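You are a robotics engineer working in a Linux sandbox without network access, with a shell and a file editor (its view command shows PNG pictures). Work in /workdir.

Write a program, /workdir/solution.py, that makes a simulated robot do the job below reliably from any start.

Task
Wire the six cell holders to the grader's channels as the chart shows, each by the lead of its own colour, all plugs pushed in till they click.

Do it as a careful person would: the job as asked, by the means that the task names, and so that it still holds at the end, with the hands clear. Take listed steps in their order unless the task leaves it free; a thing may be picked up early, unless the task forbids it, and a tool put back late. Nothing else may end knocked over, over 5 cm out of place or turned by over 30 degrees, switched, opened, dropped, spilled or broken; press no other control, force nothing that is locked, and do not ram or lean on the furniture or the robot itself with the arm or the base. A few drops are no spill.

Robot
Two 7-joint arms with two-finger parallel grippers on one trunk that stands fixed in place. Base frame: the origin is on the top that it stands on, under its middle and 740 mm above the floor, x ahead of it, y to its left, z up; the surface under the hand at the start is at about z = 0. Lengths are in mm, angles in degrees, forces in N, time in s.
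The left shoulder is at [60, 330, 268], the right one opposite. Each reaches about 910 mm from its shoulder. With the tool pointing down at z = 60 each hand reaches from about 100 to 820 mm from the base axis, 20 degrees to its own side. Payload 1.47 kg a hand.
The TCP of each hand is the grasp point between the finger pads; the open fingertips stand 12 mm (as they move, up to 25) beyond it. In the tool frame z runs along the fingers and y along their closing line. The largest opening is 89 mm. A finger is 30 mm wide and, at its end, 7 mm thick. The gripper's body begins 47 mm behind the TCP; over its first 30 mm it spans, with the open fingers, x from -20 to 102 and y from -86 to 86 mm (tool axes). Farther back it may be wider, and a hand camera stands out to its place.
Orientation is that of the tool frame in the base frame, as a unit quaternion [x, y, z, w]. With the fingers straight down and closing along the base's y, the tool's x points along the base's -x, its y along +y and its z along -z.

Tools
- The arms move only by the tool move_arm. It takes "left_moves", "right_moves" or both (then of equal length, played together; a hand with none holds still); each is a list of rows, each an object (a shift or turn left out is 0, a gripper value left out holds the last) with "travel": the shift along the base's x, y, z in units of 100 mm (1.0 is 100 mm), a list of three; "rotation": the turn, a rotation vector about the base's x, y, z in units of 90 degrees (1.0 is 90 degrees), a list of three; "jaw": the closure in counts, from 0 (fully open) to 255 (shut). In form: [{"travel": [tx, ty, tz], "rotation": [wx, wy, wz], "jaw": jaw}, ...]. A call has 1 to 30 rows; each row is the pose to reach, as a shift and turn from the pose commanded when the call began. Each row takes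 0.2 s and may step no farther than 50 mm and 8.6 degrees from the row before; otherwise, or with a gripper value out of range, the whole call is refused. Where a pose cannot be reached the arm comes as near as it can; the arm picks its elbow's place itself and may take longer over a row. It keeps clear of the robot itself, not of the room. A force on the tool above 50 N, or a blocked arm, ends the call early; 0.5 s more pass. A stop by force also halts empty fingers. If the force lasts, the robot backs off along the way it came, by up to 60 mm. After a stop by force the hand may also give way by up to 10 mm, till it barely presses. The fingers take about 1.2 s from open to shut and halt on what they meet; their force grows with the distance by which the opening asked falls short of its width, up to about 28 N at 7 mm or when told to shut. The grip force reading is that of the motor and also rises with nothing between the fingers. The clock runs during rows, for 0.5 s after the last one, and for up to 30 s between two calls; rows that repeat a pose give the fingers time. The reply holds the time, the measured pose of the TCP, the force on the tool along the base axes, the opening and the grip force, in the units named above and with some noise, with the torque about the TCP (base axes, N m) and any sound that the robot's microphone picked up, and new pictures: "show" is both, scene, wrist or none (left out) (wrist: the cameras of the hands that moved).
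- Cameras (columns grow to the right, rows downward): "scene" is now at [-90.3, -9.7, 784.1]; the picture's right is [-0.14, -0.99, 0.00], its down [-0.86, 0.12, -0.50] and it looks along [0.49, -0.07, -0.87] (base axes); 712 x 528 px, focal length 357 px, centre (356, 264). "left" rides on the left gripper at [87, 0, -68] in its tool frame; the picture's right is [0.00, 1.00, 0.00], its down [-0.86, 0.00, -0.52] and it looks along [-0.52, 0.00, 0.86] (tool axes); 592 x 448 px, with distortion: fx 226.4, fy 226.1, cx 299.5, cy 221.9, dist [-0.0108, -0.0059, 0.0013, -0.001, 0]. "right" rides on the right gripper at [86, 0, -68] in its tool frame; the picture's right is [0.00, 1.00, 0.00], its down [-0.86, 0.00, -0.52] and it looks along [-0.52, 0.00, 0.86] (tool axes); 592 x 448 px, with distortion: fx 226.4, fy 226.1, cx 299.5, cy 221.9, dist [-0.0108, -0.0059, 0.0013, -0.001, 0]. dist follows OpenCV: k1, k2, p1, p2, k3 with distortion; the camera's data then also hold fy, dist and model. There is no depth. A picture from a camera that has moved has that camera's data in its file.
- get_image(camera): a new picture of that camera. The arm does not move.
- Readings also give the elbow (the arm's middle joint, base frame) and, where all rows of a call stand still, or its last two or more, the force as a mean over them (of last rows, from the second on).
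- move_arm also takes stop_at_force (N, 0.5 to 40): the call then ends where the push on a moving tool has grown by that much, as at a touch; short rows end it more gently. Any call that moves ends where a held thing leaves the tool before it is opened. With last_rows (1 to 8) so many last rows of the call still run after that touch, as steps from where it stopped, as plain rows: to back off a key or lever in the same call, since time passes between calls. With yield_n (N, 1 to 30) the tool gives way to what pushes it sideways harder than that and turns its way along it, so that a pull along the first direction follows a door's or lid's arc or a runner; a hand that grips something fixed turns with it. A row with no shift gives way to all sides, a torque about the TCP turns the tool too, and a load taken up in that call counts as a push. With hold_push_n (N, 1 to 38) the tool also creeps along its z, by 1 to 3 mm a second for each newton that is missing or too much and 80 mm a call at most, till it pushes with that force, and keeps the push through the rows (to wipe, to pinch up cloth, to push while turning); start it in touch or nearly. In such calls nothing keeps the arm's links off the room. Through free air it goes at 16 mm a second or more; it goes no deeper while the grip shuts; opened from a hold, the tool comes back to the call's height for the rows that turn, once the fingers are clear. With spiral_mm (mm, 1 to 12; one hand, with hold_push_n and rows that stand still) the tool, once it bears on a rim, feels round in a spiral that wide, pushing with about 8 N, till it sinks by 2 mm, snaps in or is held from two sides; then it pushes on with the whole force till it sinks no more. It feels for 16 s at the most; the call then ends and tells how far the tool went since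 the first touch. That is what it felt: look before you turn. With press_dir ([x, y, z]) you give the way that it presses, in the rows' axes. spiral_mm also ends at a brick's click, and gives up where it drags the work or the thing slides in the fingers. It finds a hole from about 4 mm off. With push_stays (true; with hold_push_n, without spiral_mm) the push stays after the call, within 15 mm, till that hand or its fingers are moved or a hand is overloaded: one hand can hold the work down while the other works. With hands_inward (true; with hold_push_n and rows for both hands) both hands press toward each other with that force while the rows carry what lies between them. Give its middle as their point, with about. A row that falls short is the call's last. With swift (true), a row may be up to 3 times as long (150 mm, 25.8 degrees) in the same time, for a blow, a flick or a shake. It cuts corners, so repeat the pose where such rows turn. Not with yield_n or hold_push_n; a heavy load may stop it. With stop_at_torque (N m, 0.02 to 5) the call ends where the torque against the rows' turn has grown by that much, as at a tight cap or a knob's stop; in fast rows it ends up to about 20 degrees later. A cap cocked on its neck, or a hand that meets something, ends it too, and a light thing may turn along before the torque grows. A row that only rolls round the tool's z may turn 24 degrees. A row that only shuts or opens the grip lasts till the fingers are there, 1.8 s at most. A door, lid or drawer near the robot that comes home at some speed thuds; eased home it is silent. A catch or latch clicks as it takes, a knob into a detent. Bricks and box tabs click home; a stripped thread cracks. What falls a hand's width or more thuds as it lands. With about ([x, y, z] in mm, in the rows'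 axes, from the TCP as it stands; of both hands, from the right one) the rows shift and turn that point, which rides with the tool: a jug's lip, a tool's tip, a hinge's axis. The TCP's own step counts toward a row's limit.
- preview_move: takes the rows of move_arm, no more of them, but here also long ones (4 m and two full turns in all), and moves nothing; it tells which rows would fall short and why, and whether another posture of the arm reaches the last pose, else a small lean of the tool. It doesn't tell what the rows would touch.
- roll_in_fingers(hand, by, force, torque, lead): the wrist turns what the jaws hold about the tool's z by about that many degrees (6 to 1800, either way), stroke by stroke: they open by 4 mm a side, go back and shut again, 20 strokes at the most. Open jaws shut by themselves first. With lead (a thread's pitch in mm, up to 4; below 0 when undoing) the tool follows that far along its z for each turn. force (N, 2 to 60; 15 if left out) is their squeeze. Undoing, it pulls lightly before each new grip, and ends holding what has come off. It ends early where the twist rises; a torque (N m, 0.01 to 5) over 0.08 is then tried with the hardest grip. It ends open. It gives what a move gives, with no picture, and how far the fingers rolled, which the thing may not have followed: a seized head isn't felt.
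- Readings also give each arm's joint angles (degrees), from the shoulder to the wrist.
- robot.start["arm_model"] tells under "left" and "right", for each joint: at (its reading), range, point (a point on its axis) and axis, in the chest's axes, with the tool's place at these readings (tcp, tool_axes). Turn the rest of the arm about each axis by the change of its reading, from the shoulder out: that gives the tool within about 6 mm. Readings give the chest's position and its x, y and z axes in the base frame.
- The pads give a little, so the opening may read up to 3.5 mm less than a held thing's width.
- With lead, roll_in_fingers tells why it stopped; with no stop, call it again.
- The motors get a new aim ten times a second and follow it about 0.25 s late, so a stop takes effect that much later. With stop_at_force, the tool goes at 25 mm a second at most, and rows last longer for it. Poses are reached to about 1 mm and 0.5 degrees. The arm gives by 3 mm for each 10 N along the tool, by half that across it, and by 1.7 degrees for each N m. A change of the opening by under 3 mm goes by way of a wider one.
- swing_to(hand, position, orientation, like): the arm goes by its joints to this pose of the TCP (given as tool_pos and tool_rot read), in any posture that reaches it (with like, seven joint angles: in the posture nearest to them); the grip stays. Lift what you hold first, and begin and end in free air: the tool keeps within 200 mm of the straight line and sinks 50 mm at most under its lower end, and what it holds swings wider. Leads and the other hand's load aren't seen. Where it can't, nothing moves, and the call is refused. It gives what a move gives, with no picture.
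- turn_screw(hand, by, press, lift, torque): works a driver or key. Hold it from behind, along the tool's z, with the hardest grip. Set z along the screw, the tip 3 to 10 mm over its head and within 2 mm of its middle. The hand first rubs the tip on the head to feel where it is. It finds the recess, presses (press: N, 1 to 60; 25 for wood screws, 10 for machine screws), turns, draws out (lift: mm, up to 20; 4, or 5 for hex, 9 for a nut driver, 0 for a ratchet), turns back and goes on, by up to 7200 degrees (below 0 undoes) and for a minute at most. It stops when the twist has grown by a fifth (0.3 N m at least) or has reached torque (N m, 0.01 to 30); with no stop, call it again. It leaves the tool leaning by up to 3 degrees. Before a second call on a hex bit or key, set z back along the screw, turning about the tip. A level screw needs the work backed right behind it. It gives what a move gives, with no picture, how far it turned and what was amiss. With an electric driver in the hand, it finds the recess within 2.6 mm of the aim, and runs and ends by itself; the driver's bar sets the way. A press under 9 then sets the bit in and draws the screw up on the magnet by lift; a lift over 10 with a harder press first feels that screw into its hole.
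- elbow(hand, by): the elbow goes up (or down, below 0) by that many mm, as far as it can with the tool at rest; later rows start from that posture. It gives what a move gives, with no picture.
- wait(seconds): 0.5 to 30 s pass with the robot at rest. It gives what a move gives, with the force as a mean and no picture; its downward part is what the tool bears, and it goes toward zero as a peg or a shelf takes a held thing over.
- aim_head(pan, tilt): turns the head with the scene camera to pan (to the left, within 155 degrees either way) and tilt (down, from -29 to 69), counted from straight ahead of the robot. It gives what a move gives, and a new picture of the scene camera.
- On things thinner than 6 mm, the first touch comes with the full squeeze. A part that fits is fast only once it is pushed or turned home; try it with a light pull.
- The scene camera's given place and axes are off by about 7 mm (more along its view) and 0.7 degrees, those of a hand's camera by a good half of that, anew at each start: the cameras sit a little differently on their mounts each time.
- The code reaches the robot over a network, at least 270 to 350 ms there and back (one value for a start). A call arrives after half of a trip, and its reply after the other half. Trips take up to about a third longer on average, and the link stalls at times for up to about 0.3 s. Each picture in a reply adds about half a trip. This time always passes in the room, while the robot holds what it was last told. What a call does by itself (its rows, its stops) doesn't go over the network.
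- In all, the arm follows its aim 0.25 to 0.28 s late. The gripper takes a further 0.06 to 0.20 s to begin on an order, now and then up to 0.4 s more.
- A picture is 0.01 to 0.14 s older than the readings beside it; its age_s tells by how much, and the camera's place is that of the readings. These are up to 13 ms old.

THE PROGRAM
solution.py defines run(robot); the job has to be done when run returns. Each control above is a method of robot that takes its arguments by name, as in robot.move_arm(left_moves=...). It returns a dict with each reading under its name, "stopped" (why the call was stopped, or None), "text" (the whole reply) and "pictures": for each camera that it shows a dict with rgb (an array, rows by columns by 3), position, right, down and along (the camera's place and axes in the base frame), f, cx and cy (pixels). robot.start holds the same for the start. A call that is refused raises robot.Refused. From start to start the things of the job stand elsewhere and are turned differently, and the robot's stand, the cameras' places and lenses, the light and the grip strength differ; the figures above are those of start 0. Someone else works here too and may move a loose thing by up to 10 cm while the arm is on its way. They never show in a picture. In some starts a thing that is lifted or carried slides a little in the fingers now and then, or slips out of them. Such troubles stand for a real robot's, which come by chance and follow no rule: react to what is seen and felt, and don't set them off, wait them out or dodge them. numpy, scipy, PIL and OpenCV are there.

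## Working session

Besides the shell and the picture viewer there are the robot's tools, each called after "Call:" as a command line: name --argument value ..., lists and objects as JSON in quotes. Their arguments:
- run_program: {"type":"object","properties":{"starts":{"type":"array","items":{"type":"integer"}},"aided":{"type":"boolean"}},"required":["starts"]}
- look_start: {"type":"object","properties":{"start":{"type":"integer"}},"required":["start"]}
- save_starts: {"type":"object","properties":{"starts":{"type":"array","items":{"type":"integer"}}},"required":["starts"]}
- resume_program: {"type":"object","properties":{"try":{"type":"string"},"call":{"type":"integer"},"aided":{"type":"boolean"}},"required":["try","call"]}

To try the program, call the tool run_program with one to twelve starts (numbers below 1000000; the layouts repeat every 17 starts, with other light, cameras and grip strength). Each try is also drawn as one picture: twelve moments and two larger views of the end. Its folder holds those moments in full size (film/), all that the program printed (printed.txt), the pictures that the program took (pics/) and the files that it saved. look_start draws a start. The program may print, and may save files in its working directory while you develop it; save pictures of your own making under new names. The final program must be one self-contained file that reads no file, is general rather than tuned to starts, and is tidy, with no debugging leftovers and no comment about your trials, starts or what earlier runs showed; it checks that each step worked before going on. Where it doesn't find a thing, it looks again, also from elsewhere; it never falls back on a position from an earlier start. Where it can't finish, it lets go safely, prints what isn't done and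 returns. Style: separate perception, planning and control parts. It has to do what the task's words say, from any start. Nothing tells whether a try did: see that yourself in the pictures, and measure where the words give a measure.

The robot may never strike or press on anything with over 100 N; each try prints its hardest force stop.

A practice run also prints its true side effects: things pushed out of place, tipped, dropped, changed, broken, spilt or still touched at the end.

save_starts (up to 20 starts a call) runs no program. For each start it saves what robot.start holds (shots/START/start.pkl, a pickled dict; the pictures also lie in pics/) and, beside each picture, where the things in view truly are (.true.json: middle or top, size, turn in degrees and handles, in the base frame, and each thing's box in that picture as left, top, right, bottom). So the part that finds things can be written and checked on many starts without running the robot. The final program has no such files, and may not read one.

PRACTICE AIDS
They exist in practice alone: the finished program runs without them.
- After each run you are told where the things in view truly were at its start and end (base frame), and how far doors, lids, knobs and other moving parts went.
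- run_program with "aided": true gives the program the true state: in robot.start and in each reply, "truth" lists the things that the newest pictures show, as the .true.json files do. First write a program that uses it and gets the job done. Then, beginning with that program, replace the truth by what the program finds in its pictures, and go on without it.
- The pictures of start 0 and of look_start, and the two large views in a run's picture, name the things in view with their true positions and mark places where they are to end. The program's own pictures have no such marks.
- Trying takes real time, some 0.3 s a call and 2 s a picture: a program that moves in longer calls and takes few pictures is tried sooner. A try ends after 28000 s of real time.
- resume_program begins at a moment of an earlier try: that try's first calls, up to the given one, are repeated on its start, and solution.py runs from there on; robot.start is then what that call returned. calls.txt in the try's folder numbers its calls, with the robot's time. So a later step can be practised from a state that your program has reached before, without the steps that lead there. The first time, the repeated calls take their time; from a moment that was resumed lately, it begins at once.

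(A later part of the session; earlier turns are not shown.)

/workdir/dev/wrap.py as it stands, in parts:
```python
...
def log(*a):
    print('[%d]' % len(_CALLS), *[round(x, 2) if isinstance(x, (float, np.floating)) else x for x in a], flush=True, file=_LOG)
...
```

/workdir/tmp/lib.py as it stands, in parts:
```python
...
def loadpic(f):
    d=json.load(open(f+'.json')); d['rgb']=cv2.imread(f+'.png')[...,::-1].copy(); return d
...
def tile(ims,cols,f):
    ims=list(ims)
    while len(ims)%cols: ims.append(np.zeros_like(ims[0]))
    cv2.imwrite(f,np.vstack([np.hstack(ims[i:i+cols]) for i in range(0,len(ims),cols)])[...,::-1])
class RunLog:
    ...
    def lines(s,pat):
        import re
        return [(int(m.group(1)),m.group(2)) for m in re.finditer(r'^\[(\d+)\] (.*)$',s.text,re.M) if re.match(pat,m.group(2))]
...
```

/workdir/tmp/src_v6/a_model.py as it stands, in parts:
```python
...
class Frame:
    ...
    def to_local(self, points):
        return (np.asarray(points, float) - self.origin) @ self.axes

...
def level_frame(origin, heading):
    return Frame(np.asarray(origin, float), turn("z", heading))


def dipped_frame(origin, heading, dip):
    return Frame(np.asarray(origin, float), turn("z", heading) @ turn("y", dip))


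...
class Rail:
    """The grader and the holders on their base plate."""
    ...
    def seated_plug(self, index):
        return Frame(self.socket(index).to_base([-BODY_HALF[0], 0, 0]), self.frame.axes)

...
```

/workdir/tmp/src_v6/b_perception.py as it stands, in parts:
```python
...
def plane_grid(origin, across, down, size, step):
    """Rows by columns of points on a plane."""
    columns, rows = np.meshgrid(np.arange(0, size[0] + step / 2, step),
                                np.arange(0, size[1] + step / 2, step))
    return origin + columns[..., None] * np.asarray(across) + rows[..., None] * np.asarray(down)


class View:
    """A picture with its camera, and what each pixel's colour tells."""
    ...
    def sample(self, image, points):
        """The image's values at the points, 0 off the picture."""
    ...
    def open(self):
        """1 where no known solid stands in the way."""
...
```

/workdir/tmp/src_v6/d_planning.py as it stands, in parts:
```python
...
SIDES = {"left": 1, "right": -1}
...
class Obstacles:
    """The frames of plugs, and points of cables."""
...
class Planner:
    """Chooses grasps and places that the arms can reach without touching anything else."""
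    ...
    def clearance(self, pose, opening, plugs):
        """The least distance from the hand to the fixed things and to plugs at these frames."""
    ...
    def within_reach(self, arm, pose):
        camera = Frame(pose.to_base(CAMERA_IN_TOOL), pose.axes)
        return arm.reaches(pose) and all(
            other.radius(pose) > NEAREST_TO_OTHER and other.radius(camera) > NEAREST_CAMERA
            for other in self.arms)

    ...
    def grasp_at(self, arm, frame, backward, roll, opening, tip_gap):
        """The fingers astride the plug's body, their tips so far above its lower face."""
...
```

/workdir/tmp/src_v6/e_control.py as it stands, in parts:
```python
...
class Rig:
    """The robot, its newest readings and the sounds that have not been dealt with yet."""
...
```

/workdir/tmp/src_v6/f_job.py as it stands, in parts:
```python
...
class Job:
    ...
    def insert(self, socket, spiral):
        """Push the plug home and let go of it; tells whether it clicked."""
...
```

```bash
cd /workdir; cat tmp/rounds.py; cat tmp/lib.py; cat tmp/dry.py; ls runs/021_start2 shots/0 shots/0/pics start0/pics
```

```text
# one line per round
import re,sys,glob
def rounds(d):
    out=[];cur=None
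    for l in open(d+'/log.txt'):
        m=re.match(r'\[(\d+)\] (.*)',l)
        if not m: continue
        n,t=m.group(1),re.sub(r' +',' ',m.group(2).replace('np.float64','')).replace('[ ','[')
        r=lambda x:'%d'%round(float(x))
        if t.startswith('task'):
            m=re.match(r'task (\w+) (\w+) \[(\S+) (\S+) .*?\] (\S+) (\w+) \[.*?\] (\S+) (\S+)',t)
            cur=['%s %s %s(%s,%s,%s) %s>%s'%(n,m[1][0],m[2][:3],r(m[3]),r(m[4]),r(m[5]),m[6][0],r(m[7]))]; out.append(cur)
        elif cur is None: continue
        elif t.startswith('close look'):
            m=re.match(r'close look \[\S+ \S+ (\S+) ?\] \S+ dip (\S+) (\S+) (\S+)',t); cur.append('@%s'%n+(' dip%s'%r(m[2]) if abs(float(m[2]))>1 else '')+(' z%s'%r(m[1]) if float(m[1])>9 else '')+(' b%s/%s'%(m[3],m[4]) if float(m[3])<.8 else ''))
        elif t.startswith('grasp'):
            m=re.match(r'grasp \[\S+ \S+ (\S+) ?\] opening (\S+) z \S+ sweep (\S+) hindrance (\S+) direct (\S+)',t)
            cur.append(' '.join(x for x in ['roll%s'%r(m[1]) if abs(float(m[1]))>1 else '','sw%s'%r(m[3]) if abs(float(m[3]))>1 else '','h%s'%r(m[4]) if float(m[4])>.5 else '','' if m[5]=='True' else 'INDIRECT'] if x))
        elif t.startswith(('slid','down')):
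            v=[float(x) for x in re.findall(r'-?[\d.]+',t)[:3]]
            if t[0]=='s' or max(map(abs,v))>1.6: cur.append('%s[%s]'%(t[:4],','.join(map(r,v))))
        elif t.startswith('swing'): cur.append('swing')
        elif t.startswith('gripped'): cur.append('g'+t.split()[1])
        elif t.startswith('held'):
            m=re.match(r'held (\S+) (\(.*?\)|None)',t); cur.append(m[2].replace(' ',''))
        elif t.startswith('pushed'): cur.append('OK' if 'snap' in t else 'NOCLICK'+t[6:t.index(']')+1])
        elif t.startswith('SETBACK'): cur.append('!!'+t[8:])
        elif t.startswith('cable gripped'): cur.append('g'+t.split()[2])
        elif t.startswith('cable'): cur.append('@%s '%n+('None' if 'None' in t else 'h'+r(t.rstrip(')').split(',')[-1])))
        elif t.startswith('pull'): cur.append('pull'+r(sum(float(x)**2 for x in re.findall(r'-?[\d.]+',t))**.5))
        elif t.startswith('HEARD'): cur.append('<%s>'%t[6:30])
        elif t.startswith('STOPPED'): cur.append('*' if 'changed' in t else '<<%s>>'%t[8:90])
        elif t.startswith('gap'):
            p=t.split()
            if abs(float(p[2]))>1.6 or min(map(float,p[4:6]))<.6: cur.append('gap%s:%s/%s/%s'%(p[1],p[2],p[4],p[5]))
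        elif t.startswith(('lay aside','sits','pressed','END','tuck','shift','note')): cur.append(t[:50])
    return [' '.join(x for x in c if x) for c in out]
if __name__=='__main__':
  for a in sys.argv[1:]:
    for d in sorted(glob.glob('/workdir/runs/%s*'%a) if '_' not in a else ['/workdir/runs/'+a],key=lambda d:int(d.split('start')[1])):
        print('==',d[14:])
        for l in rounds(d):
            if '-a' in sys.argv or not re.fullmatch(r'\d+ P \S+ \S+ @\d+( roll-?\d+)?( \*)? g1[234]\.\d \(-?[0-3]\.\d+,-?\d\.0\) OK',l): print(' ',l)
import json,glob,pickle,time,sys,os
exec(''.join(open(f).read() for f in sorted(glob.glob('/workdir/src/[a-z]_*.py'))))
np.set_printoptions(precision=1,suppress=True,linewidth=200)
def loadpic(f):
    d=json.load(open(f+'.json')); d['rgb']=cv2.imread(f+'.png')[...,::-1].copy(); return d
def draw(view,plugs,scale=2,flip=True):
    im=cv2.resize(view.rgb,None,fx=scale,fy=scale,interpolation=cv2.INTER_CUBIC)
    op=cv2.resize(view.open,None,fx=scale,fy=scale,interpolation=cv2.INTER_NEAREST)
    im=(im*(0.6+0.4*op[...,None])).astype(np.uint8)
    for p in plugs:
        for part in (PLUG_BODY,PLUG_BOOT):
            px=(view.project(p.frame.to_base(part))+.5)*scale-.5
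            cv2.polylines(im,[cv2.convexHull((px*16).astype(np.int32))],True,(0,255,255),1,cv2.LINE_AA,4)
    if flip: im=im[::-1,::-1].copy()
    for p in plugs:
        px=(view.project(p.frame.origin)+.5)*scale
        if flip: px=np.array(im.shape[1::-1])-px
        cv2.putText(im,'%.2f %.2f'%(p.body,p.boot),(int(px[0])+15,int(px[1])-12),0,0.45,(0,0,0),1,cv2.LINE_AA)
    return im
def tile(ims,cols,f):
    ims=list(ims)
    while len(ims)%cols: ims.append(np.zeros_like(ims[0]))
    cv2.imwrite(f,np.vstack([np.hstack(ims[i:i+cols]) for i in range(0,len(ims),cols)])[...,::-1])
class RunLog:
    def __init__(s,d):
        s.d=d if d.startswith('runs') else glob.glob('/workdir/runs/%s*'%d)[0]
        s.start,s.calls=pickle.load(open(s.d+'/log.pkl','rb'))
        s.text=open(s.d+('/log.txt' if os.path.exists(s.d+'/log.txt') else '/printed.txt')).read()
        s.files=sorted(glob.glob(s.d+'/pics/*.png'))
        s.pics={}
        for f in s.files:
            j=json.load(open(f[:-4]+'.json'))
            s.pics[(os.path.basename(f)[:-4].split('_')[1],tuple(np.round(j['position'],1)),round(j.get('age_s',0),3))]=f[:-4]
    def reply(s,n): return s.calls[n-1][2]
    def back(s,n):
        while not s.reply(n).get('pictures'): n-=1
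        return n
    def pic(s,n):
        r=s.reply(s.back(n)); side,p=next(iter(r['pictures'].items()))
        return side,loadpic(s.pics[(side,tuple(np.round(np.array(p['position']).tolist(),1)),round(p.get('age_s',0),3))])
    def pose(s,n,side):
        r=s.reply(n); return Frame(np.array(r[side+'_tool_pos'],float),Rotation.from_quat(r[side+'_tool_rot']).as_matrix())
    def lines(s,pat):
        import re
        return [(int(m.group(1)),m.group(2)) for m in re.finditer(r'^\[(\d+)\] (.*)$',s.text,re.M) if re.match(pat,m.group(2))]
    def calib(s):
        f=s.d+'/calib.pkl'
        if not os.path.exists(f):
            n=s.lines('calibrated')[0][0]; shots=[]
            for i in range(1,n+1):
                if s.reply(i)['pictures']:
                    side,p=s.pic(i)
                    if side=='scene': rail=find_rail(View(p)); continue
                    shots.append((side,p,[s.pose(i,side).to_base(q) for q in hand_parts(s.reply(i)[side+'_width'])]))
            rail=snap_rail(View(shots[0][1]),rail); rail,m,a=calibrate(shots,rail)
            pickle.dump((rail.frame.origin,rail.frame.heading,rail.holder_colours,rail.offsets,m),open(f,'wb'))
        o,h,c,off,s.mounts=pickle.load(open(f,'rb')); s.rail=Rail(level_frame(o,h),c,off)
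    def view(s,n,solids=True):
        n=s.back(n); side,p=s.pic(n); pose=s.pose(n,side)
        return side,View(p,s.mounts[side],(s.rail.solids()+[pose.to_base(q) for q in hand_parts(s.reply(n)[side+'_width'])]) if solids else ())
def log(*a):
    if os.environ.get('V'): print(*a)
# kinematic dry run with stubbed perception: catches coding errors only
import sys; sys.path.insert(0,'tmp')
import lib
from lib import *
import random
L=RunLog('runs/011_start0'); L.calib()
PIC=L.pic(144)[1]
class Refused(Exception): pass
class Fake:
    Refused=Refused
    def __init__(s,seed):
        s.start=L.start; s.st={k:v for k,v in L.start.items()}; s.rng=random.Random(seed); s.n=0; s.cable=False
    def rep(s,side=None,show='none',**k):
        r=dict(s.st); r.update(stopped=None,heard=None,pictures={side:PIC} if show!='none' else {}); r.update(k); s.n+=1; return r
    def swing_to(s,**k): json.dumps(k); return s.rep()
    def get_image(s,camera): return s.rep()
    def aim_head(s,pan,tilt): return s.rep('scene','scene')
    def move_arm(s,show='none',**k):
        side='left' if 'left_moves' in k else 'right'; rows=k[side+'_moves']; assert 1<=len(rows)<=30
        json.dumps(k)
        pt,pr=np.zeros(3),Rotation.identity()
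        for r in rows:
            t=np.array(r.get('travel',[0,0,0]))*100; R=Rotation.from_rotvec(np.array(r.get('rotation',[0,0,0]))*90,degrees=True)
            if np.linalg.norm(t-pt)>50 or np.degrees((R*pr.inv()).magnitude())>8.6: raise AssertionError('step %s %s'%(t-pt,np.degrees((R*pr.inv()).magnitude())))
            pt,pr=t,R
            if 'jaw' in r:
                w=89*(1-r['jaw']/255)
                s.st[side+'_width']=w if w>1 else (3.0 if s.cable else 13.0)
        p=np.array(s.st[side+'_tool_pos'])+pt; extra={}
        if 'hold_push_n' in k:
            p=p+14*np.array(k['press_dir']); extra['heard']='a snap' if s.rng.random()<.8 else None
        s.st[side+'_tool_pos']=p.tolist(); s.st[side+'_tool_rot']=(pr*Rotation.from_quat(s.st[side+'_tool_rot'])).as_quat().tolist()
        s.st[side+'_mean force']=[0,0,s.rng.choice([0,2,3,5])]
        if k.get('stop_at_force')==3.5 and s.rng.random()<.06: extra['stopped']='force'
        if s.rng.random()<.003: extra['heard']='a pop'
        return s.rep(side,show,**extra)
v=L.view(144)[1]; plugs=[]
first=[n for n,l in L.lines('plugs')][0]
lib.find_rail=lambda v:L.rail; lib.read_chart=lambda v,r:['white','red','yellow','blue','green','purple']
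lib.snap_rail=lambda v,r:r; lib.calibrate=lambda s,r:(r,L.mounts,{'left':20,'right':20})
allp=find_plugs(L.view(first)[1],L.rail,COLOURS)
lib.find_plugs=lambda v,r,c:[replace(p) for p in allp if p.colour in c]
lib.fit_plug=lambda v,c,p,b,r:min((q for q in allp if q.colour==c),key=lambda q:np.linalg.norm(q.frame.origin-p)); lib.find_held_plug=lambda v,e:(0.,2.)
def fc(v,around,b):
    g=plane_grid([40,1.5,0],[0,-1,0],[-1,0,0],(3,80),1.5).reshape(-1,3)
    own=around.to_base(g)*[1,1,0]+[0,0,b+1.8]
    cr=around.carrying(level_frame([random.uniform(-20,60),0,0],random.uniform(0,180))).to_base(g)*[1,1,0]+[0,0,b+14]
    d={c:np.zeros((0,3)) for c in COLOURS}; d[JOB[0].cur]=own; d['red' if JOB[0].cur!='red' else 'blue']=cr
    return d
lib.find_cables=fc
ol=Job.look_closely
def lc(s,t): s.cur=t.target.colour; return ol(s,t)
Job.look_closely=lc
lib.socket_gap=lambda v,r,i,c:(0.5 if random.random()<.9 else 3.) if i in JOB[0].seated else None
JOB=[None]
oi=Job.__init__
def init(s,r): oi(s,r); JOB[0]=s
Job.__init__=init
od=Job.draw_out
def dr(s,t):
    s.rig.robot.cable=True
    try: od(s,t); print('drew')
    finally: s.rig.robot.cable=False
Job.draw_out=dr
for seed in range(int(sys.argv[1])):
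    r=Fake(seed); random.seed(seed); lib.run(r); print(r.n,'calls')

runs/021_start2:
calls.txt
film.png
log.pkl
log.txt
printed.txt
solution.py

shots/0:
pics
start.pkl

shots/0/pics:
000_left.json
000_left.png
000_left.true.json
000_right.json
000_right.png
000_right.true.json
000_scene.json
000_scene.png
000_scene.true.json

start0/pics:
000_left.json
000_left.png
000_right.json
000_right.png
000_scene.json
000_scene.png
```

```bash
cd /workdir; cat tmp/mont.py | head -30; python - <<'E'
import cv2,numpy as np
ims=[]
for s in range(17):
    im=cv2.imread(f'shots/{s}/pics/000_scene.png')
    ims.append(im)
print(ims[0].shape)
im=cv2.imread('runs/021_start4/film.png'); print(im.shape)
E
```

```text
import cv2, numpy as np
ims=[]
for s in range(17):
    im=cv2.imread(f'shots/{s}/pics/000_scene.png')[40:400,130:610]
    im=im.copy()
    cv2.putText(im,str(s),(5,25),0,0.8,(0,0,255),2)
    ims.append(im)
ims.append(np.zeros_like(ims[0]))
for k in range(2):
    rows=[np.hstack(ims[k*9+i*3:k*9+i*3+3]) for i in range(3)]
    cv2.imwrite(f'tmp/m{k}.png',np.vstack(rows))
im=cv2.imread('shots/0/pics/000_scene.png')[40:370,180:540]
cv2.imwrite('tmp/z.png',cv2.resize(im,None,fx=4,fy=4,interpolation=cv2.INTER_CUBIC))
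(528, 712, 3)
(1000, 1280, 3)
```

View /workdir/runs/021_start4/film.png

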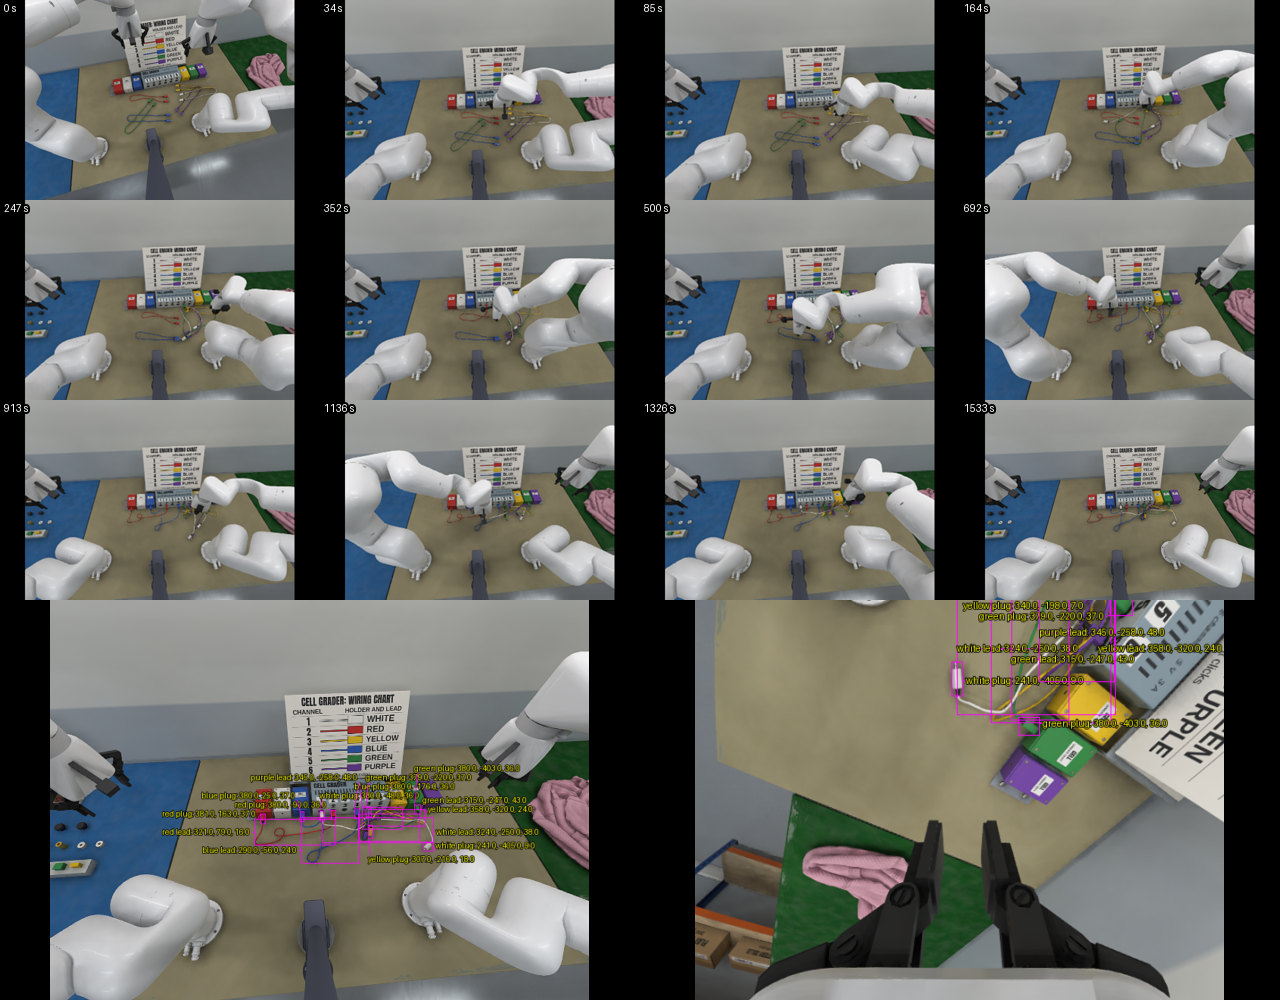

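```bash
cd /workdir; python - <<'E'
import sys; sys.path.insert(0,'tmp')
from lib import *
ims=[]
for s in range(17):
    p=loadpic(f'shots/{s}/pics/000_scene')
    v=View(p)
    grid=plane_grid([560,420,2],[0,-1,0],[-1,0,0],(900,480),1.8)
    im=v.sample(v.rgb,grid).copy()
    cv2.putText(im,str(s),(5,25),0,0.8,(255,0,0),2)
    ims.append(im)
tile(ims[:9],3,'tmp/m0.png'); tile(ims[9:],3,'tmp/m1.png')
E
```

```text
(no output)
```

View /workdir/tmp/m0.png

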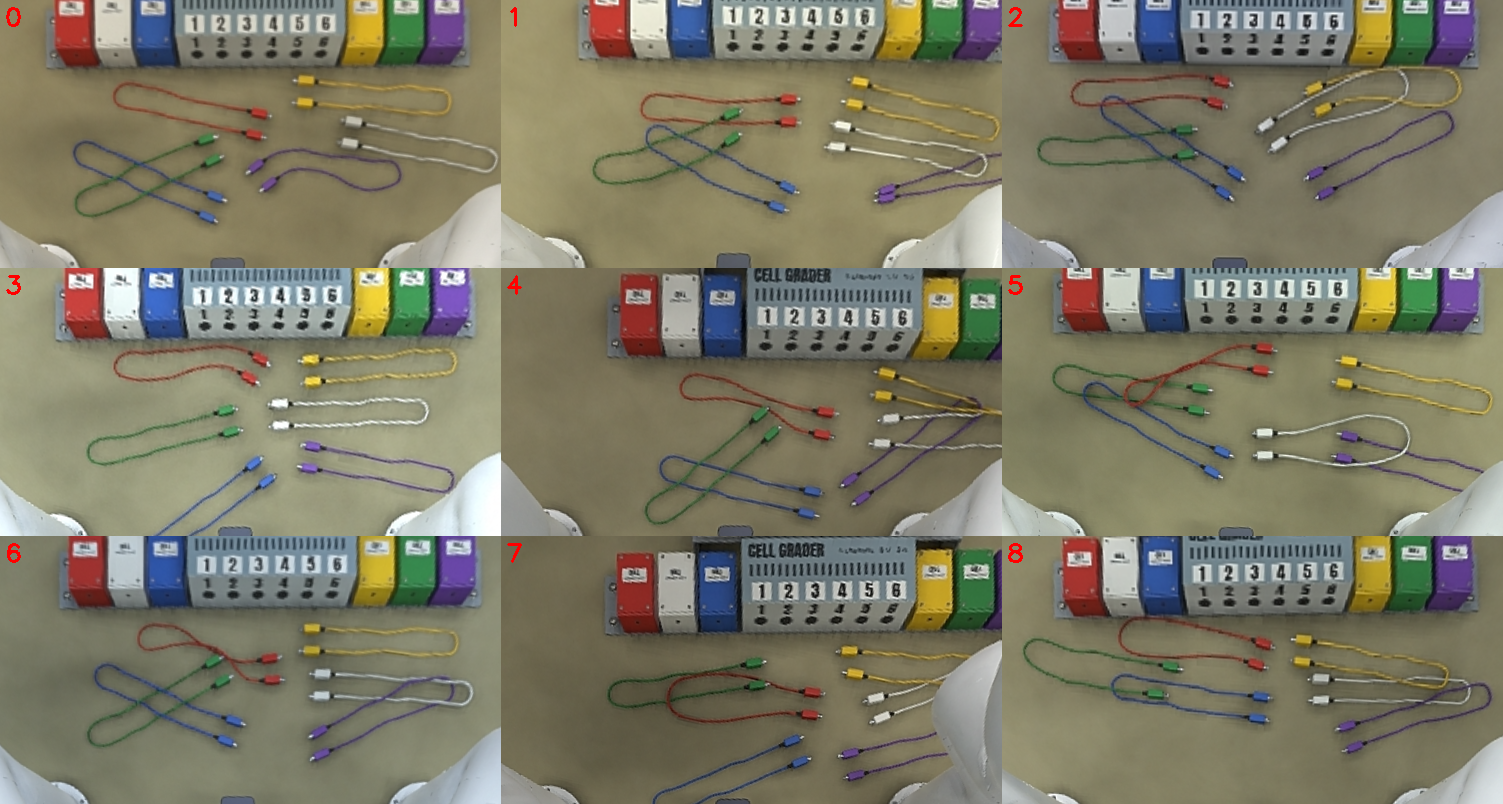

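View /workdir/tmp/m1.png

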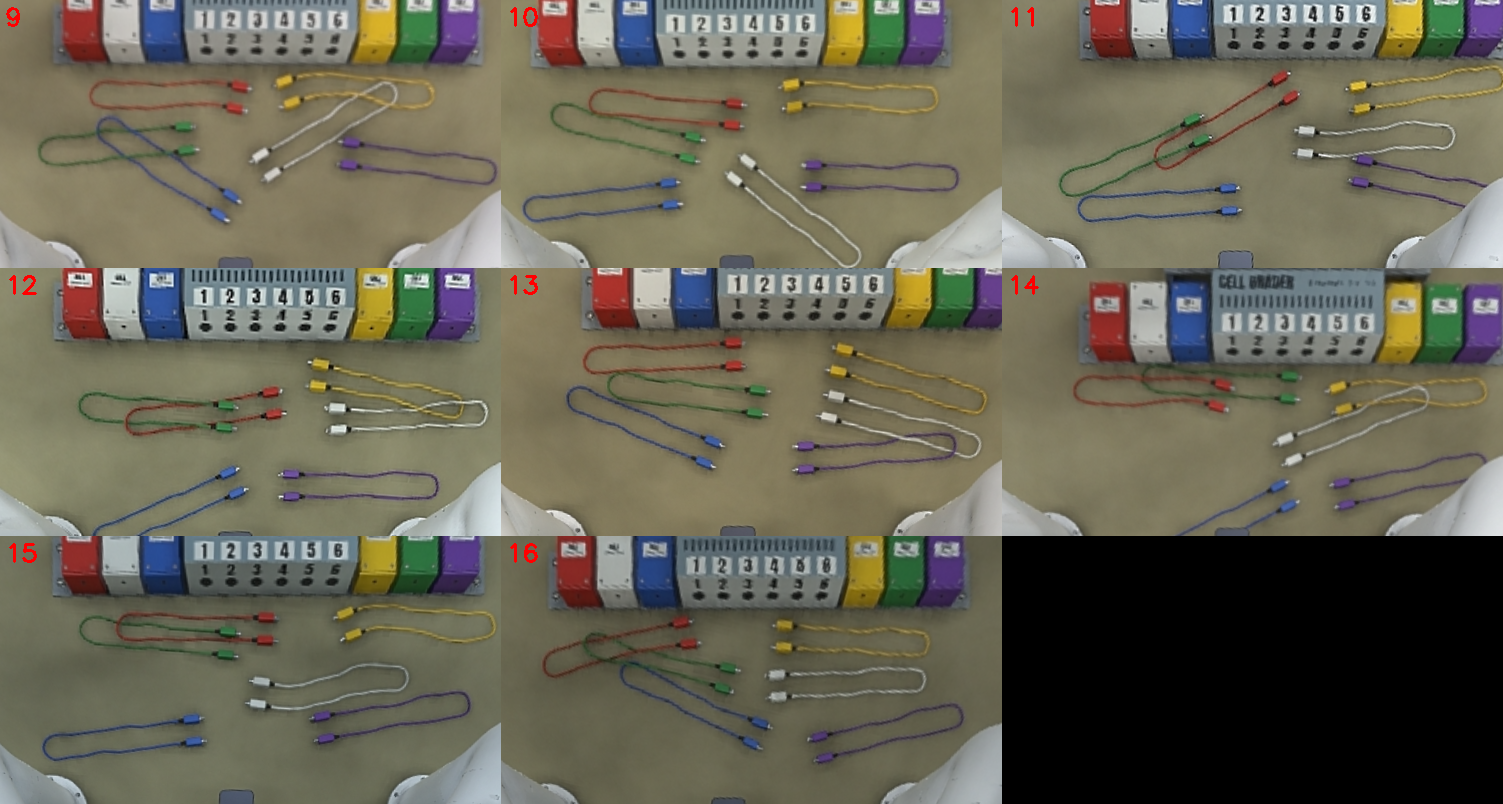

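```bash
cd /workdir; cat > tmp/t40.py <<'E'
import re,glob,ast,numpy as np,sys
for d in sorted(glob.glob('runs/021*')+glob.glob('runs/020*'),key=lambda d:(int(d.split('start')[1]),d)):
    prev=None;task=None;out=[]
    for l in open(d+'/log.txt'):
        m=re.match(r'\[(\d+)\] (.*)',l)
        if not m: continue
        t=m[2]
        if t.startswith('plugs'):
            pl=ast.literal_eval(t[6:].replace('np.float64',''))
            if prev and task:
                mv=[]
                for c,x,y,h,b in prev:
                    if c[:3]==task[2:5]: continue
                    q=[np.hypot(x-p[1],y-p[2]) for p in pl if p[0]==c]
                    dd=min(q) if q else 999
                    if dd>25: mv.append('%s%s'%(c[:3],'?' if dd==999 else int(dd)))
                out.append(task+('['+','.join(mv)+']' if mv else ''))
                task=None
            prev=pl
        elif t.startswith('task'):
            p=t.split(); task=p[1][0]+' '+p[2][:3]
    print(d[5:],' | '.join(out[:16]))
E
python tmp/t40.py
```

```text
020_start0 P yel | P yel | P red | P red | P pur | P pur | P blu[gre32] | P blu | D red | P red | P red[gre30] | P whi | P whi | P gre | D gre | P gre
021_start0 P whi | P whi | P red | P red | P yel | P yel | P yel | P gre | P gre | P gre[pur26,blu39] | P pur | P pur | P pur | D pur | D pur | D pur
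020_start1 P red | P red | P yel | P yel | P blu | P blu[gre43] | P whi | P whi[pur59] | P pur | D pur | P pur | P gre | P gre | D gre
020_start2 P red | D red | D red | D red | D red | D red | P yel[whi41] | P yel | D yel | P yel | P pur | D red | P blu[gre37] | P blu | D red | P red
021_start2 P yel[whi40] | P yel | D yel | P yel | P yel | P pur | P pur | D pur | P pur | P gre | P gre | P gre[blu60,blu88] | P gre | P gre | D gre | P gre
020_start3 P red | P red | P yel[whi40] | P yel | P pur | P pur | P blu | P blu | P whi | P whi | P gre | P gre | D gre | P gre
020_start4 P yel | P yel | P yel | P red | P red | D red | D red | P red | D red | P red | P red | P red | P pur | D pur | P pur | P pur
021_start4 P whi[yel27,yel26] | P gre | P gre[whi312] | P red | P red | P blu | P whi | D blu | P blu | D blu | P blu | D whi | P whi | P pur[yel30] | D pur[whi31,whi39] | D pur[whi36,whi93,yel?,yel?]
020_start5 P red | P red | P yel | P yel | P blu[gre38] | P blu | P pur | P pur | D pur | P pur | D pur
021_start5 P gre | P gre[blu42] | P whi | D whi | P whi[blu31] | P red | P red[blu29] | P blu | P blu | P yel | P yel | P pur
020_start6 P yel | P yel | P red | P red[gre38] | D red | D red | P red[gre39] | P pur | P pur[gre38] | P blu | P blu | P gre | P whi | P whi | D gre | P gre
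020_start7 P yel | P yel[whi38] | D yel[whi33] | P yel | P red | P red | P gre | P gre | P gre | P pur | D pur | P pur | P blu | P blu | D whi | P whi
021_start7 P yel | P yel | P gre | P gre | P gre[red42,whi39] | P red | P red | D red | P red | P blu | P blu | P whi | P whi | P whi[gre78] | P gre | P gre
020_start8 P red | P red[gre56] | P yel[pur29] | P yel | P blu | P blu | P whi | P whi | P pur | P gre | P pur | P pur | D pur | P pur | D pur | P pur
021_start8 P whi | P whi[gre56] | P red | P red | P blu | P blu | P pur | P pur | P pur | P yel | P yel | P gre | P gre | P gre | P gre
020_start9 P red | D red | P red | P yel | P yel | P yel | P yel | P blu | P blu | P pur | P pur | P gre | P gre | P gre | P whi
020_start10 P red | P red | P yel | P yel | P pur | P pur | D pur | P pur | P blu | P blu | P gre | P gre | P gre | P gre | P whi | P whi
020_start11 P red | P red | P yel | P yel | P pur | P pur | D pur | P pur | P pur | P pur | P blu | P blu[gre39] | P whi | P whi | P whi | P gre
021_start11 P gre | P gre | P whi | P whi | P red | P red | P blu | P blu | P yel | P yel[pur34] | P pur | D pur | P pur | P pur
021_start12 P whi | P whi[yel33,yel71] | P pur | P pur | P gre | P gre | D gre[red48,yel43] | P gre[red50] | P red | P yel | P yel[red49] | P gre | P red | P blu[red48] | P blu | D red
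021_start13 P red | P red | P whi | P whi[pur42] | P yel | P yel | P pur | P pur | D pur | P pur | P gre[blu40] | P gre[blu526] | P gre | P blu
021_start14 P red | P red | D red | P red | P whi | P whi | P gre | D gre | P gre | P gre | P gre | P yel | D yel | P yel | P gre | P gre
021_start15 P whi | P whi | P gre | P gre[red39] | P gre | D gre[red70,pur40] | P gre | D gre[red141,pur100] | P red[gre162,gre76] | P red | D gre | P gre[pur28] | P blu | P blu | P yel | P yel
021_start16 P red | P red | P whi | P whi | P whi[blu41] | P pur | P pur | P yel | P yel | P gre | P gre | P gre[blu37] | P blu | P blu | P blu | P blu
```

```bash
cd /workdir; python - <<'E'
import sys; sys.path.insert(0,'tmp')
from lib import *
ims=[]
for s in (0,1,2,4,5,6,7,8,9,12,14,16):
    best=None
    acc=[]
    for cam in ('left','right'):
        p=loadpic(f'shots/{s}/pics/000_{cam}')
        acc.append(p['rgb'])
    ims.append(np.hstack(acc))
tile(ims[:4],1,'tmp/a.png')
E
```

```text
(no output)
```

View /workdir/tmp/a.png

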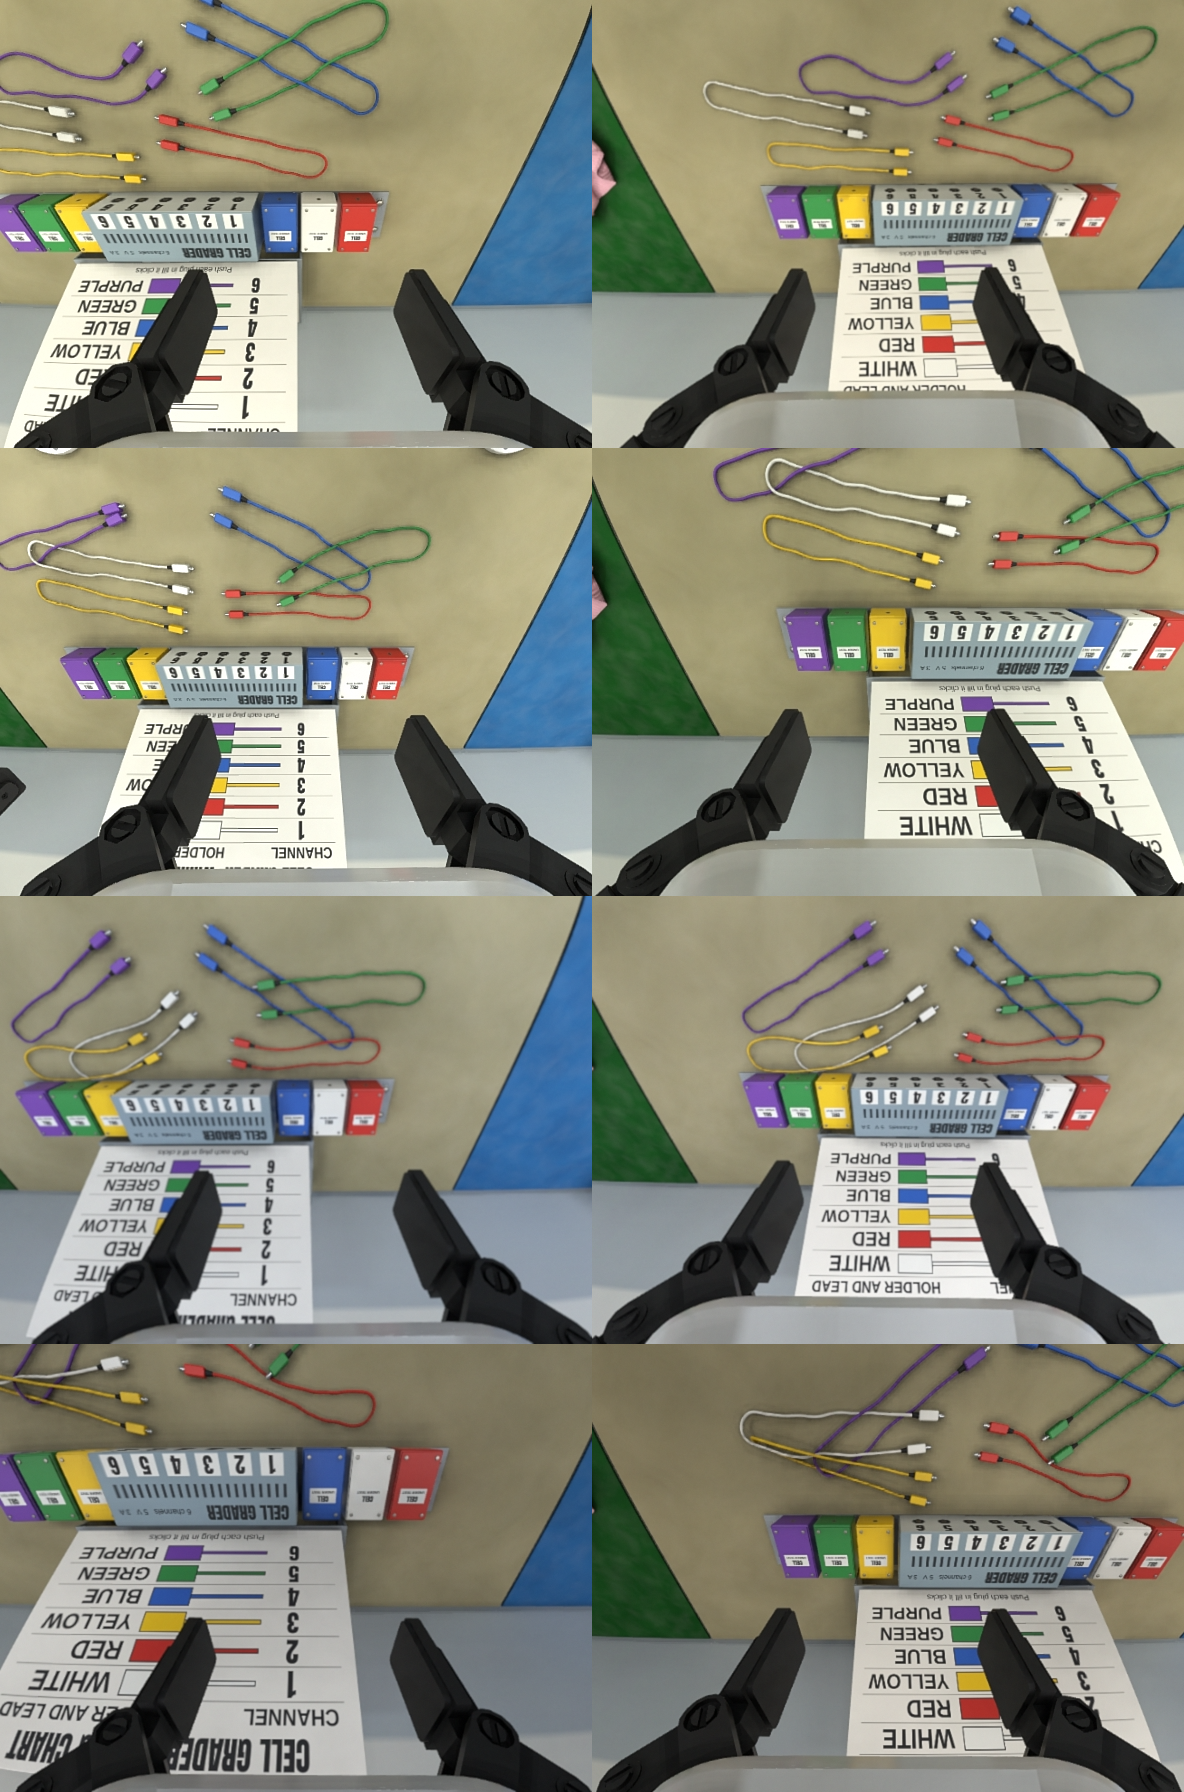

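```bash
cd /workdir; grep -n "calibrated" -A1 runs/021_start14/log.txt | cut -c1-200; grep -n "^\[1[67][0-9]\]\|^\[14[5-9]\]\|^\[15[0-9]\]" runs/021_start14/log.txt | cut -c1-260; cat > tmp/t41.py <<'E'
import sys; sys.path.insert(0,'tmp')
from lib import *
import re
def setup(run):
    L=RunLog('runs/'+run)
    t=L.lines('calibrated')[0][1]; v=[float(x) for x in re.findall(r'-?\d+\.?\d*',t)[:4]]
    rail=Rail(level_frame(v[:3],v[3]),{})
    class R: start=L.start
    rig=Rig(R); return L,rail,Planner(rail,[rig.arm(s) for s in SIDES])
if __name__=='__main__':
  L,rail,P=setup('021_start14')
  for n,t in L.lines('close look'):
    if not 170<n<185: continue
    v=[float(x) for x in re.findall(r'-?\d+\.?\d*',t)]
    f=dipped_frame(v[:3],v[3],v[4]); print(n,v,rail.frame.to_local(f.origin))
    ob=Obstacles([rail.seated_plug(i) for i in (0,4,1,3,7)],[])
    for arm in P.arms:
      for b in (0,1):
        print(arm.side,b,[(r,round(g.hold.origin[2]),P.within_reach(arm,g.pose),round(P.clearance(g.pose,20,ob.seated),1)) for r in (0,-12,12,-19,19,-25,25,-32,32) for g in [P.grasp_at(arm,f,b,r,20,0)]])
E
python tmp/t41.py | sed 's/np\.\(float64\|True_\|False_\)/\1/g; s/float64//g' | cut -c1-330
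```

```text
2:[17] calibrated [ 394.9 -105.7   36. ] -0.06 {'left': array([-2.5, -1.7, -4.6, -0.1, -0.1,  0.2]), 'right': array([-1.4, -3.4, -1.2, -0.5,  0.1, -0. ])} {'left': 41, 'right': 37} 0.32
3-[19] plugs [('white', 220.0, -109.0, 114, 1.0), ('white', 257.0, -93.0, 114, 1.0), ('purple', 141.0, -203.0, 102, 1.0), ('purple', 180.0, -194.0, 102, 1.0), ('blue', 174.0, -81.0, -63, 1.0), ('blue'
67:[146] pushed [ 0.8  0.6 -0.1] ['snap'] 12.8
68:[149] plugs [('purple', 141.0, -203.0, 102, 1.0), ('purple', 182.0, -193.0, 105, 1.0), ('blue', 138.0, -99.0, -63, 1.0), ('blue', 173.0, -81.0, -63, 1.0), ('green', 372.0, -103.0, -105, 0.9), ('yellow', 350.0, -187.0, 105, 0.9), ('yellow', 312.0, -198.0, 10
69:[149] ranks {'yellow': 0.0, 'green': 1.6, 'blue': 1.6, 'purple': 0.9}
70:[149] task Draw green [228.9  30.9   1.8] 28.82 left [28.8 -0.   0. ] 260.0 None cost -315.38
71:[153] cable (array([225.5,  29.3,   2.2]), 42.21080397726822, 263.6923076923077, 0.9424071822889961)
72:[156] down [ 1.4 -0.1 -0.6] [-0.4, 0.2, 2.1]
73:[157] cable gripped 3.3 [-0.9 -0.9  0.2] [0.7, 0.8, 0.6] goal [ 264.7 -242.9   24.6] [265.   -5.6   6.5]
74:[160] STOPPED stopped in row 10 (left hand): the force on the tool changed by as much as was asked; the commanded pose now lies on the row's line, as far along as the tool got
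75:[161] pull [-0.34, 0.18, -2.53]
76:[162] STOPPED stopped in row 10 (left hand): the force on the tool changed by as much as was asked; the commanded pose now lies on the row's line, as far along as the tool got
77:[163] pull [-0.33, 0.34, -4.3]
78:[163] SETBACK the lead is caught
79:[168] plugs [('green', 338.0, -33.0, -93, 0.9), ('purple', 181.0, -193.0, 105, 1.0), ('blue', 172.0, -80.0, -63, 1.0), ('purple', 139.0, -203.0, 105, 0.9), ('blue', 137.0, -98.0, -63, 1.0), ('yellow', 349.0, -187.0, 105, 0.9), ('yellow', 311.0, -198.0, 105,
80:[168] ranks {'yellow': 0.0, 'green': 3.3, 'blue': 0.7, 'purple': 0.9}
81:[168] task Pick green [338.4 -32.8   6.5] -93.0 right [-93.  -0.  22.] 10 False cost -377.68
82:[172] close look [338.1 -34.2  11.8] -75.0 dip 25.0 0.88 0.43
83:[172] SETBACK the plug has no room
84:[173] plugs [('purple', 141.0, -203.0, 102, 1.0), ('green', 339.0, -34.0, -93, 0.9), ('purple', 182.0, -193.0, 105, 1.0), ('blue', 138.0, -99.0, -63, 1.0), ('blue', 173.0, -81.0, -63, 1.0), ('yellow', 350.0, -187.0, 105, 0.9), ('yellow', 312.0, -198.0, 105,
85:[173] ranks {'yellow': 0.0, 'green': 3.3, 'blue': 0.7, 'purple': 0.9}
86:[173] task Pick green [339.5 -33.7   6.5] -93.0 left [ 87.  -0. -25.] 10 False cost -298.27
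87:[177] close look [337.3 -34.8  14.9] -75.0 dip 15.0 0.74 0.26
88:[177] SETBACK the plug has no room
89:[178] swing [ 272.8 -141.7  252.3] [  26.1   13.8   41.4   99.3   -3.    73.  -112.2]
90:[179] plugs [('green', 338.0, -34.0, -93, 0.9), ('purple', 140.0, -203.0, 102, 1.0), ('blue', 172.0, -81.0, -63, 1.0), ('purple', 181.0, -193.0, 105, 1.0), ('blue', 136.0, -98.0, -63, 1.0), ('yellow', 311.0, -198.0, 108, 0.9), ('yellow', 349.0, -188.0, 105,
91:[179] ranks {'yellow': 0.0, 'green': 3.3, 'blue': 0.7, 'purple': 0.9}
92:[179] task Pick green [338.1 -33.6   6.5] -93.0 right [-93.  -0.  19.] 10 False cost -102.35
172 [338.1, -34.2, 11.8, -75.0, 25.0, 0.88, 0.43] [-56.9  71.4 -24.2]
left 0 [(0, 18, False_, (0.0)), (-12, 18, False_, (0.0)), (12, 18, False_, (0.0)), (-19, 19, False_, (0.0)), (19, 19, False_, (0.0)), (-25, 20, False_, (0.0)), (25, 20, False_, (0.0)), (-32, 22, False_, (0.0)), (32, 22, False_, (0.1))]
left 1 [(0, 18, True, (0.0)), (-12, 18, True, (0.0)), (12, 18, True, (0.0)), (-19, 19, True, (0.0)), (19, 19, True, (0.0)), (-25, 20, True, (0.0)), (25, 20, True, (0.0)), (-32, 22, True, (0.0)), (32, 22, True, (0.1))]
right 0 [(0, 18, True, (0.0)), (-12, 18, True, (0.0)), (12, 18, True, (0.0)), (-19, 19, True, (0.0)), (19, 19, True, (0.0)), (-25, 20, True, (0.0)), (25, 20, True, (0.0)), (-32, 22, True, (0.0)), (32, 22, True, (0.1))]
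right 1 [(0, 18, True, (0.0)), (-12, 18, True, (0.0)), (12, 18, True, (0.0)), (-19, 19, True, (0.0)), (19, 19, True, (0.0)), (-25, 20, True, (0.0)), (25, 20, True, (0.0)), (-32, 22, True, (0.0)), (32, 22, True, (0.1))]
177 [337.3, -34.8, 14.9, -75.0, 15.0, 0.74, 0.26] [-57.7  70.8 -21.1]
left 0 [(0, 18, False_, (0.0)), (-12, 18, False_, (0.0)), (12, 18, False_, (0.0)), (-19, 18, False_, (0.0)), (19, 18, False_, (0.0)), (-25, 18, False_, (0.0)), (25, 18, False_, (0.0)), (-32, 18, False_, (0.0)), (32, 18, False_, (0.0))]
left 1 [(0, 18, True, (0.0)), (-12, 18, True, (0.0)), (12, 18, True, (0.0)), (-19, 18, True, (0.0)), (19, 18, True, (0.0)), (-25, 18, True, (0.0)), (25, 18, True, (0.0)), (-32, 18, True, (0.0)), (32, 18, True, (0.0))]
right 0 [(0, 18, True, (0.0)), (-12, 18, True, (0.0)), (12, 18, True, (0.0)), (-19, 18, True, (0.0)), (19, 18, True, (0.0)), (-25, 18, True, (0.0)), (25, 18, True, (0.0)), (-32, 18, True, (0.0)), (32, 18, True, (0.0))]
right 1 [(0, 18, True, (0.0)), (-12, 18, True, (0.0)), (12, 18, True, (0.0)), (-19, 18, True, (0.0)), (19, 18, True, (0.0)), (-25, 18, True, (0.0)), (25, 18, True, (0.0)), (-32, 18, True, (0.0)), (32, 18, True, (0.0))]
183 [338.4, -34.2, 11.8, -75.0, 25.0, 0.87, 0.42] [-56.6  71.4 -24.2]
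left 0 [(0, 18, False_, (0.0)), (-12, 18, False_, (0.0)), (12, 18, False_, (0.0)), (-19, 19, False_, (0.0)), (19, 19, False_, (0.0)), (-25, 20, False_, (0.0)), (25, 20, False_, (0.0)), (-32, 22, False_, (0.0)), (32, 22, False_, (0.0))]
left 1 [(0, 18, True, (0.0)), (-12, 18, True, (0.0)), (12, 18, True, (0.0)), (-19, 19, True, (0.0)), (19, 19, True, (0.0)), (-25, 20, True, (0.0)), (25, 20, True, (0.0)), (-32, 22, True, (0.0)), (32, 22, True, (0.0))]
right 0 [(0, 18, True, (0.0)), (-12, 18, True, (0.0)), (12, 18, True, (0.0)), (-19, 19, True, (0.0)), (19, 19, True, (0.0)), (-25, 20, True, (0.0)), (25, 20, True, (0.0)), (-32, 22, True, (0.0)), (32, 22, True, (0.0))]
right 1 [(0, 18, True, (0.0)), (-12, 18, True, (0.0)), (12, 18, True, (0.0)), (-19, 19, True, (0.0)), (19, 19, True, (0.0)), (-25, 20, True, (0.0)), (25, 20, True, (0.0)), (-32, 22, True, (0.0)), (32, 22, True, (0.0))]
```

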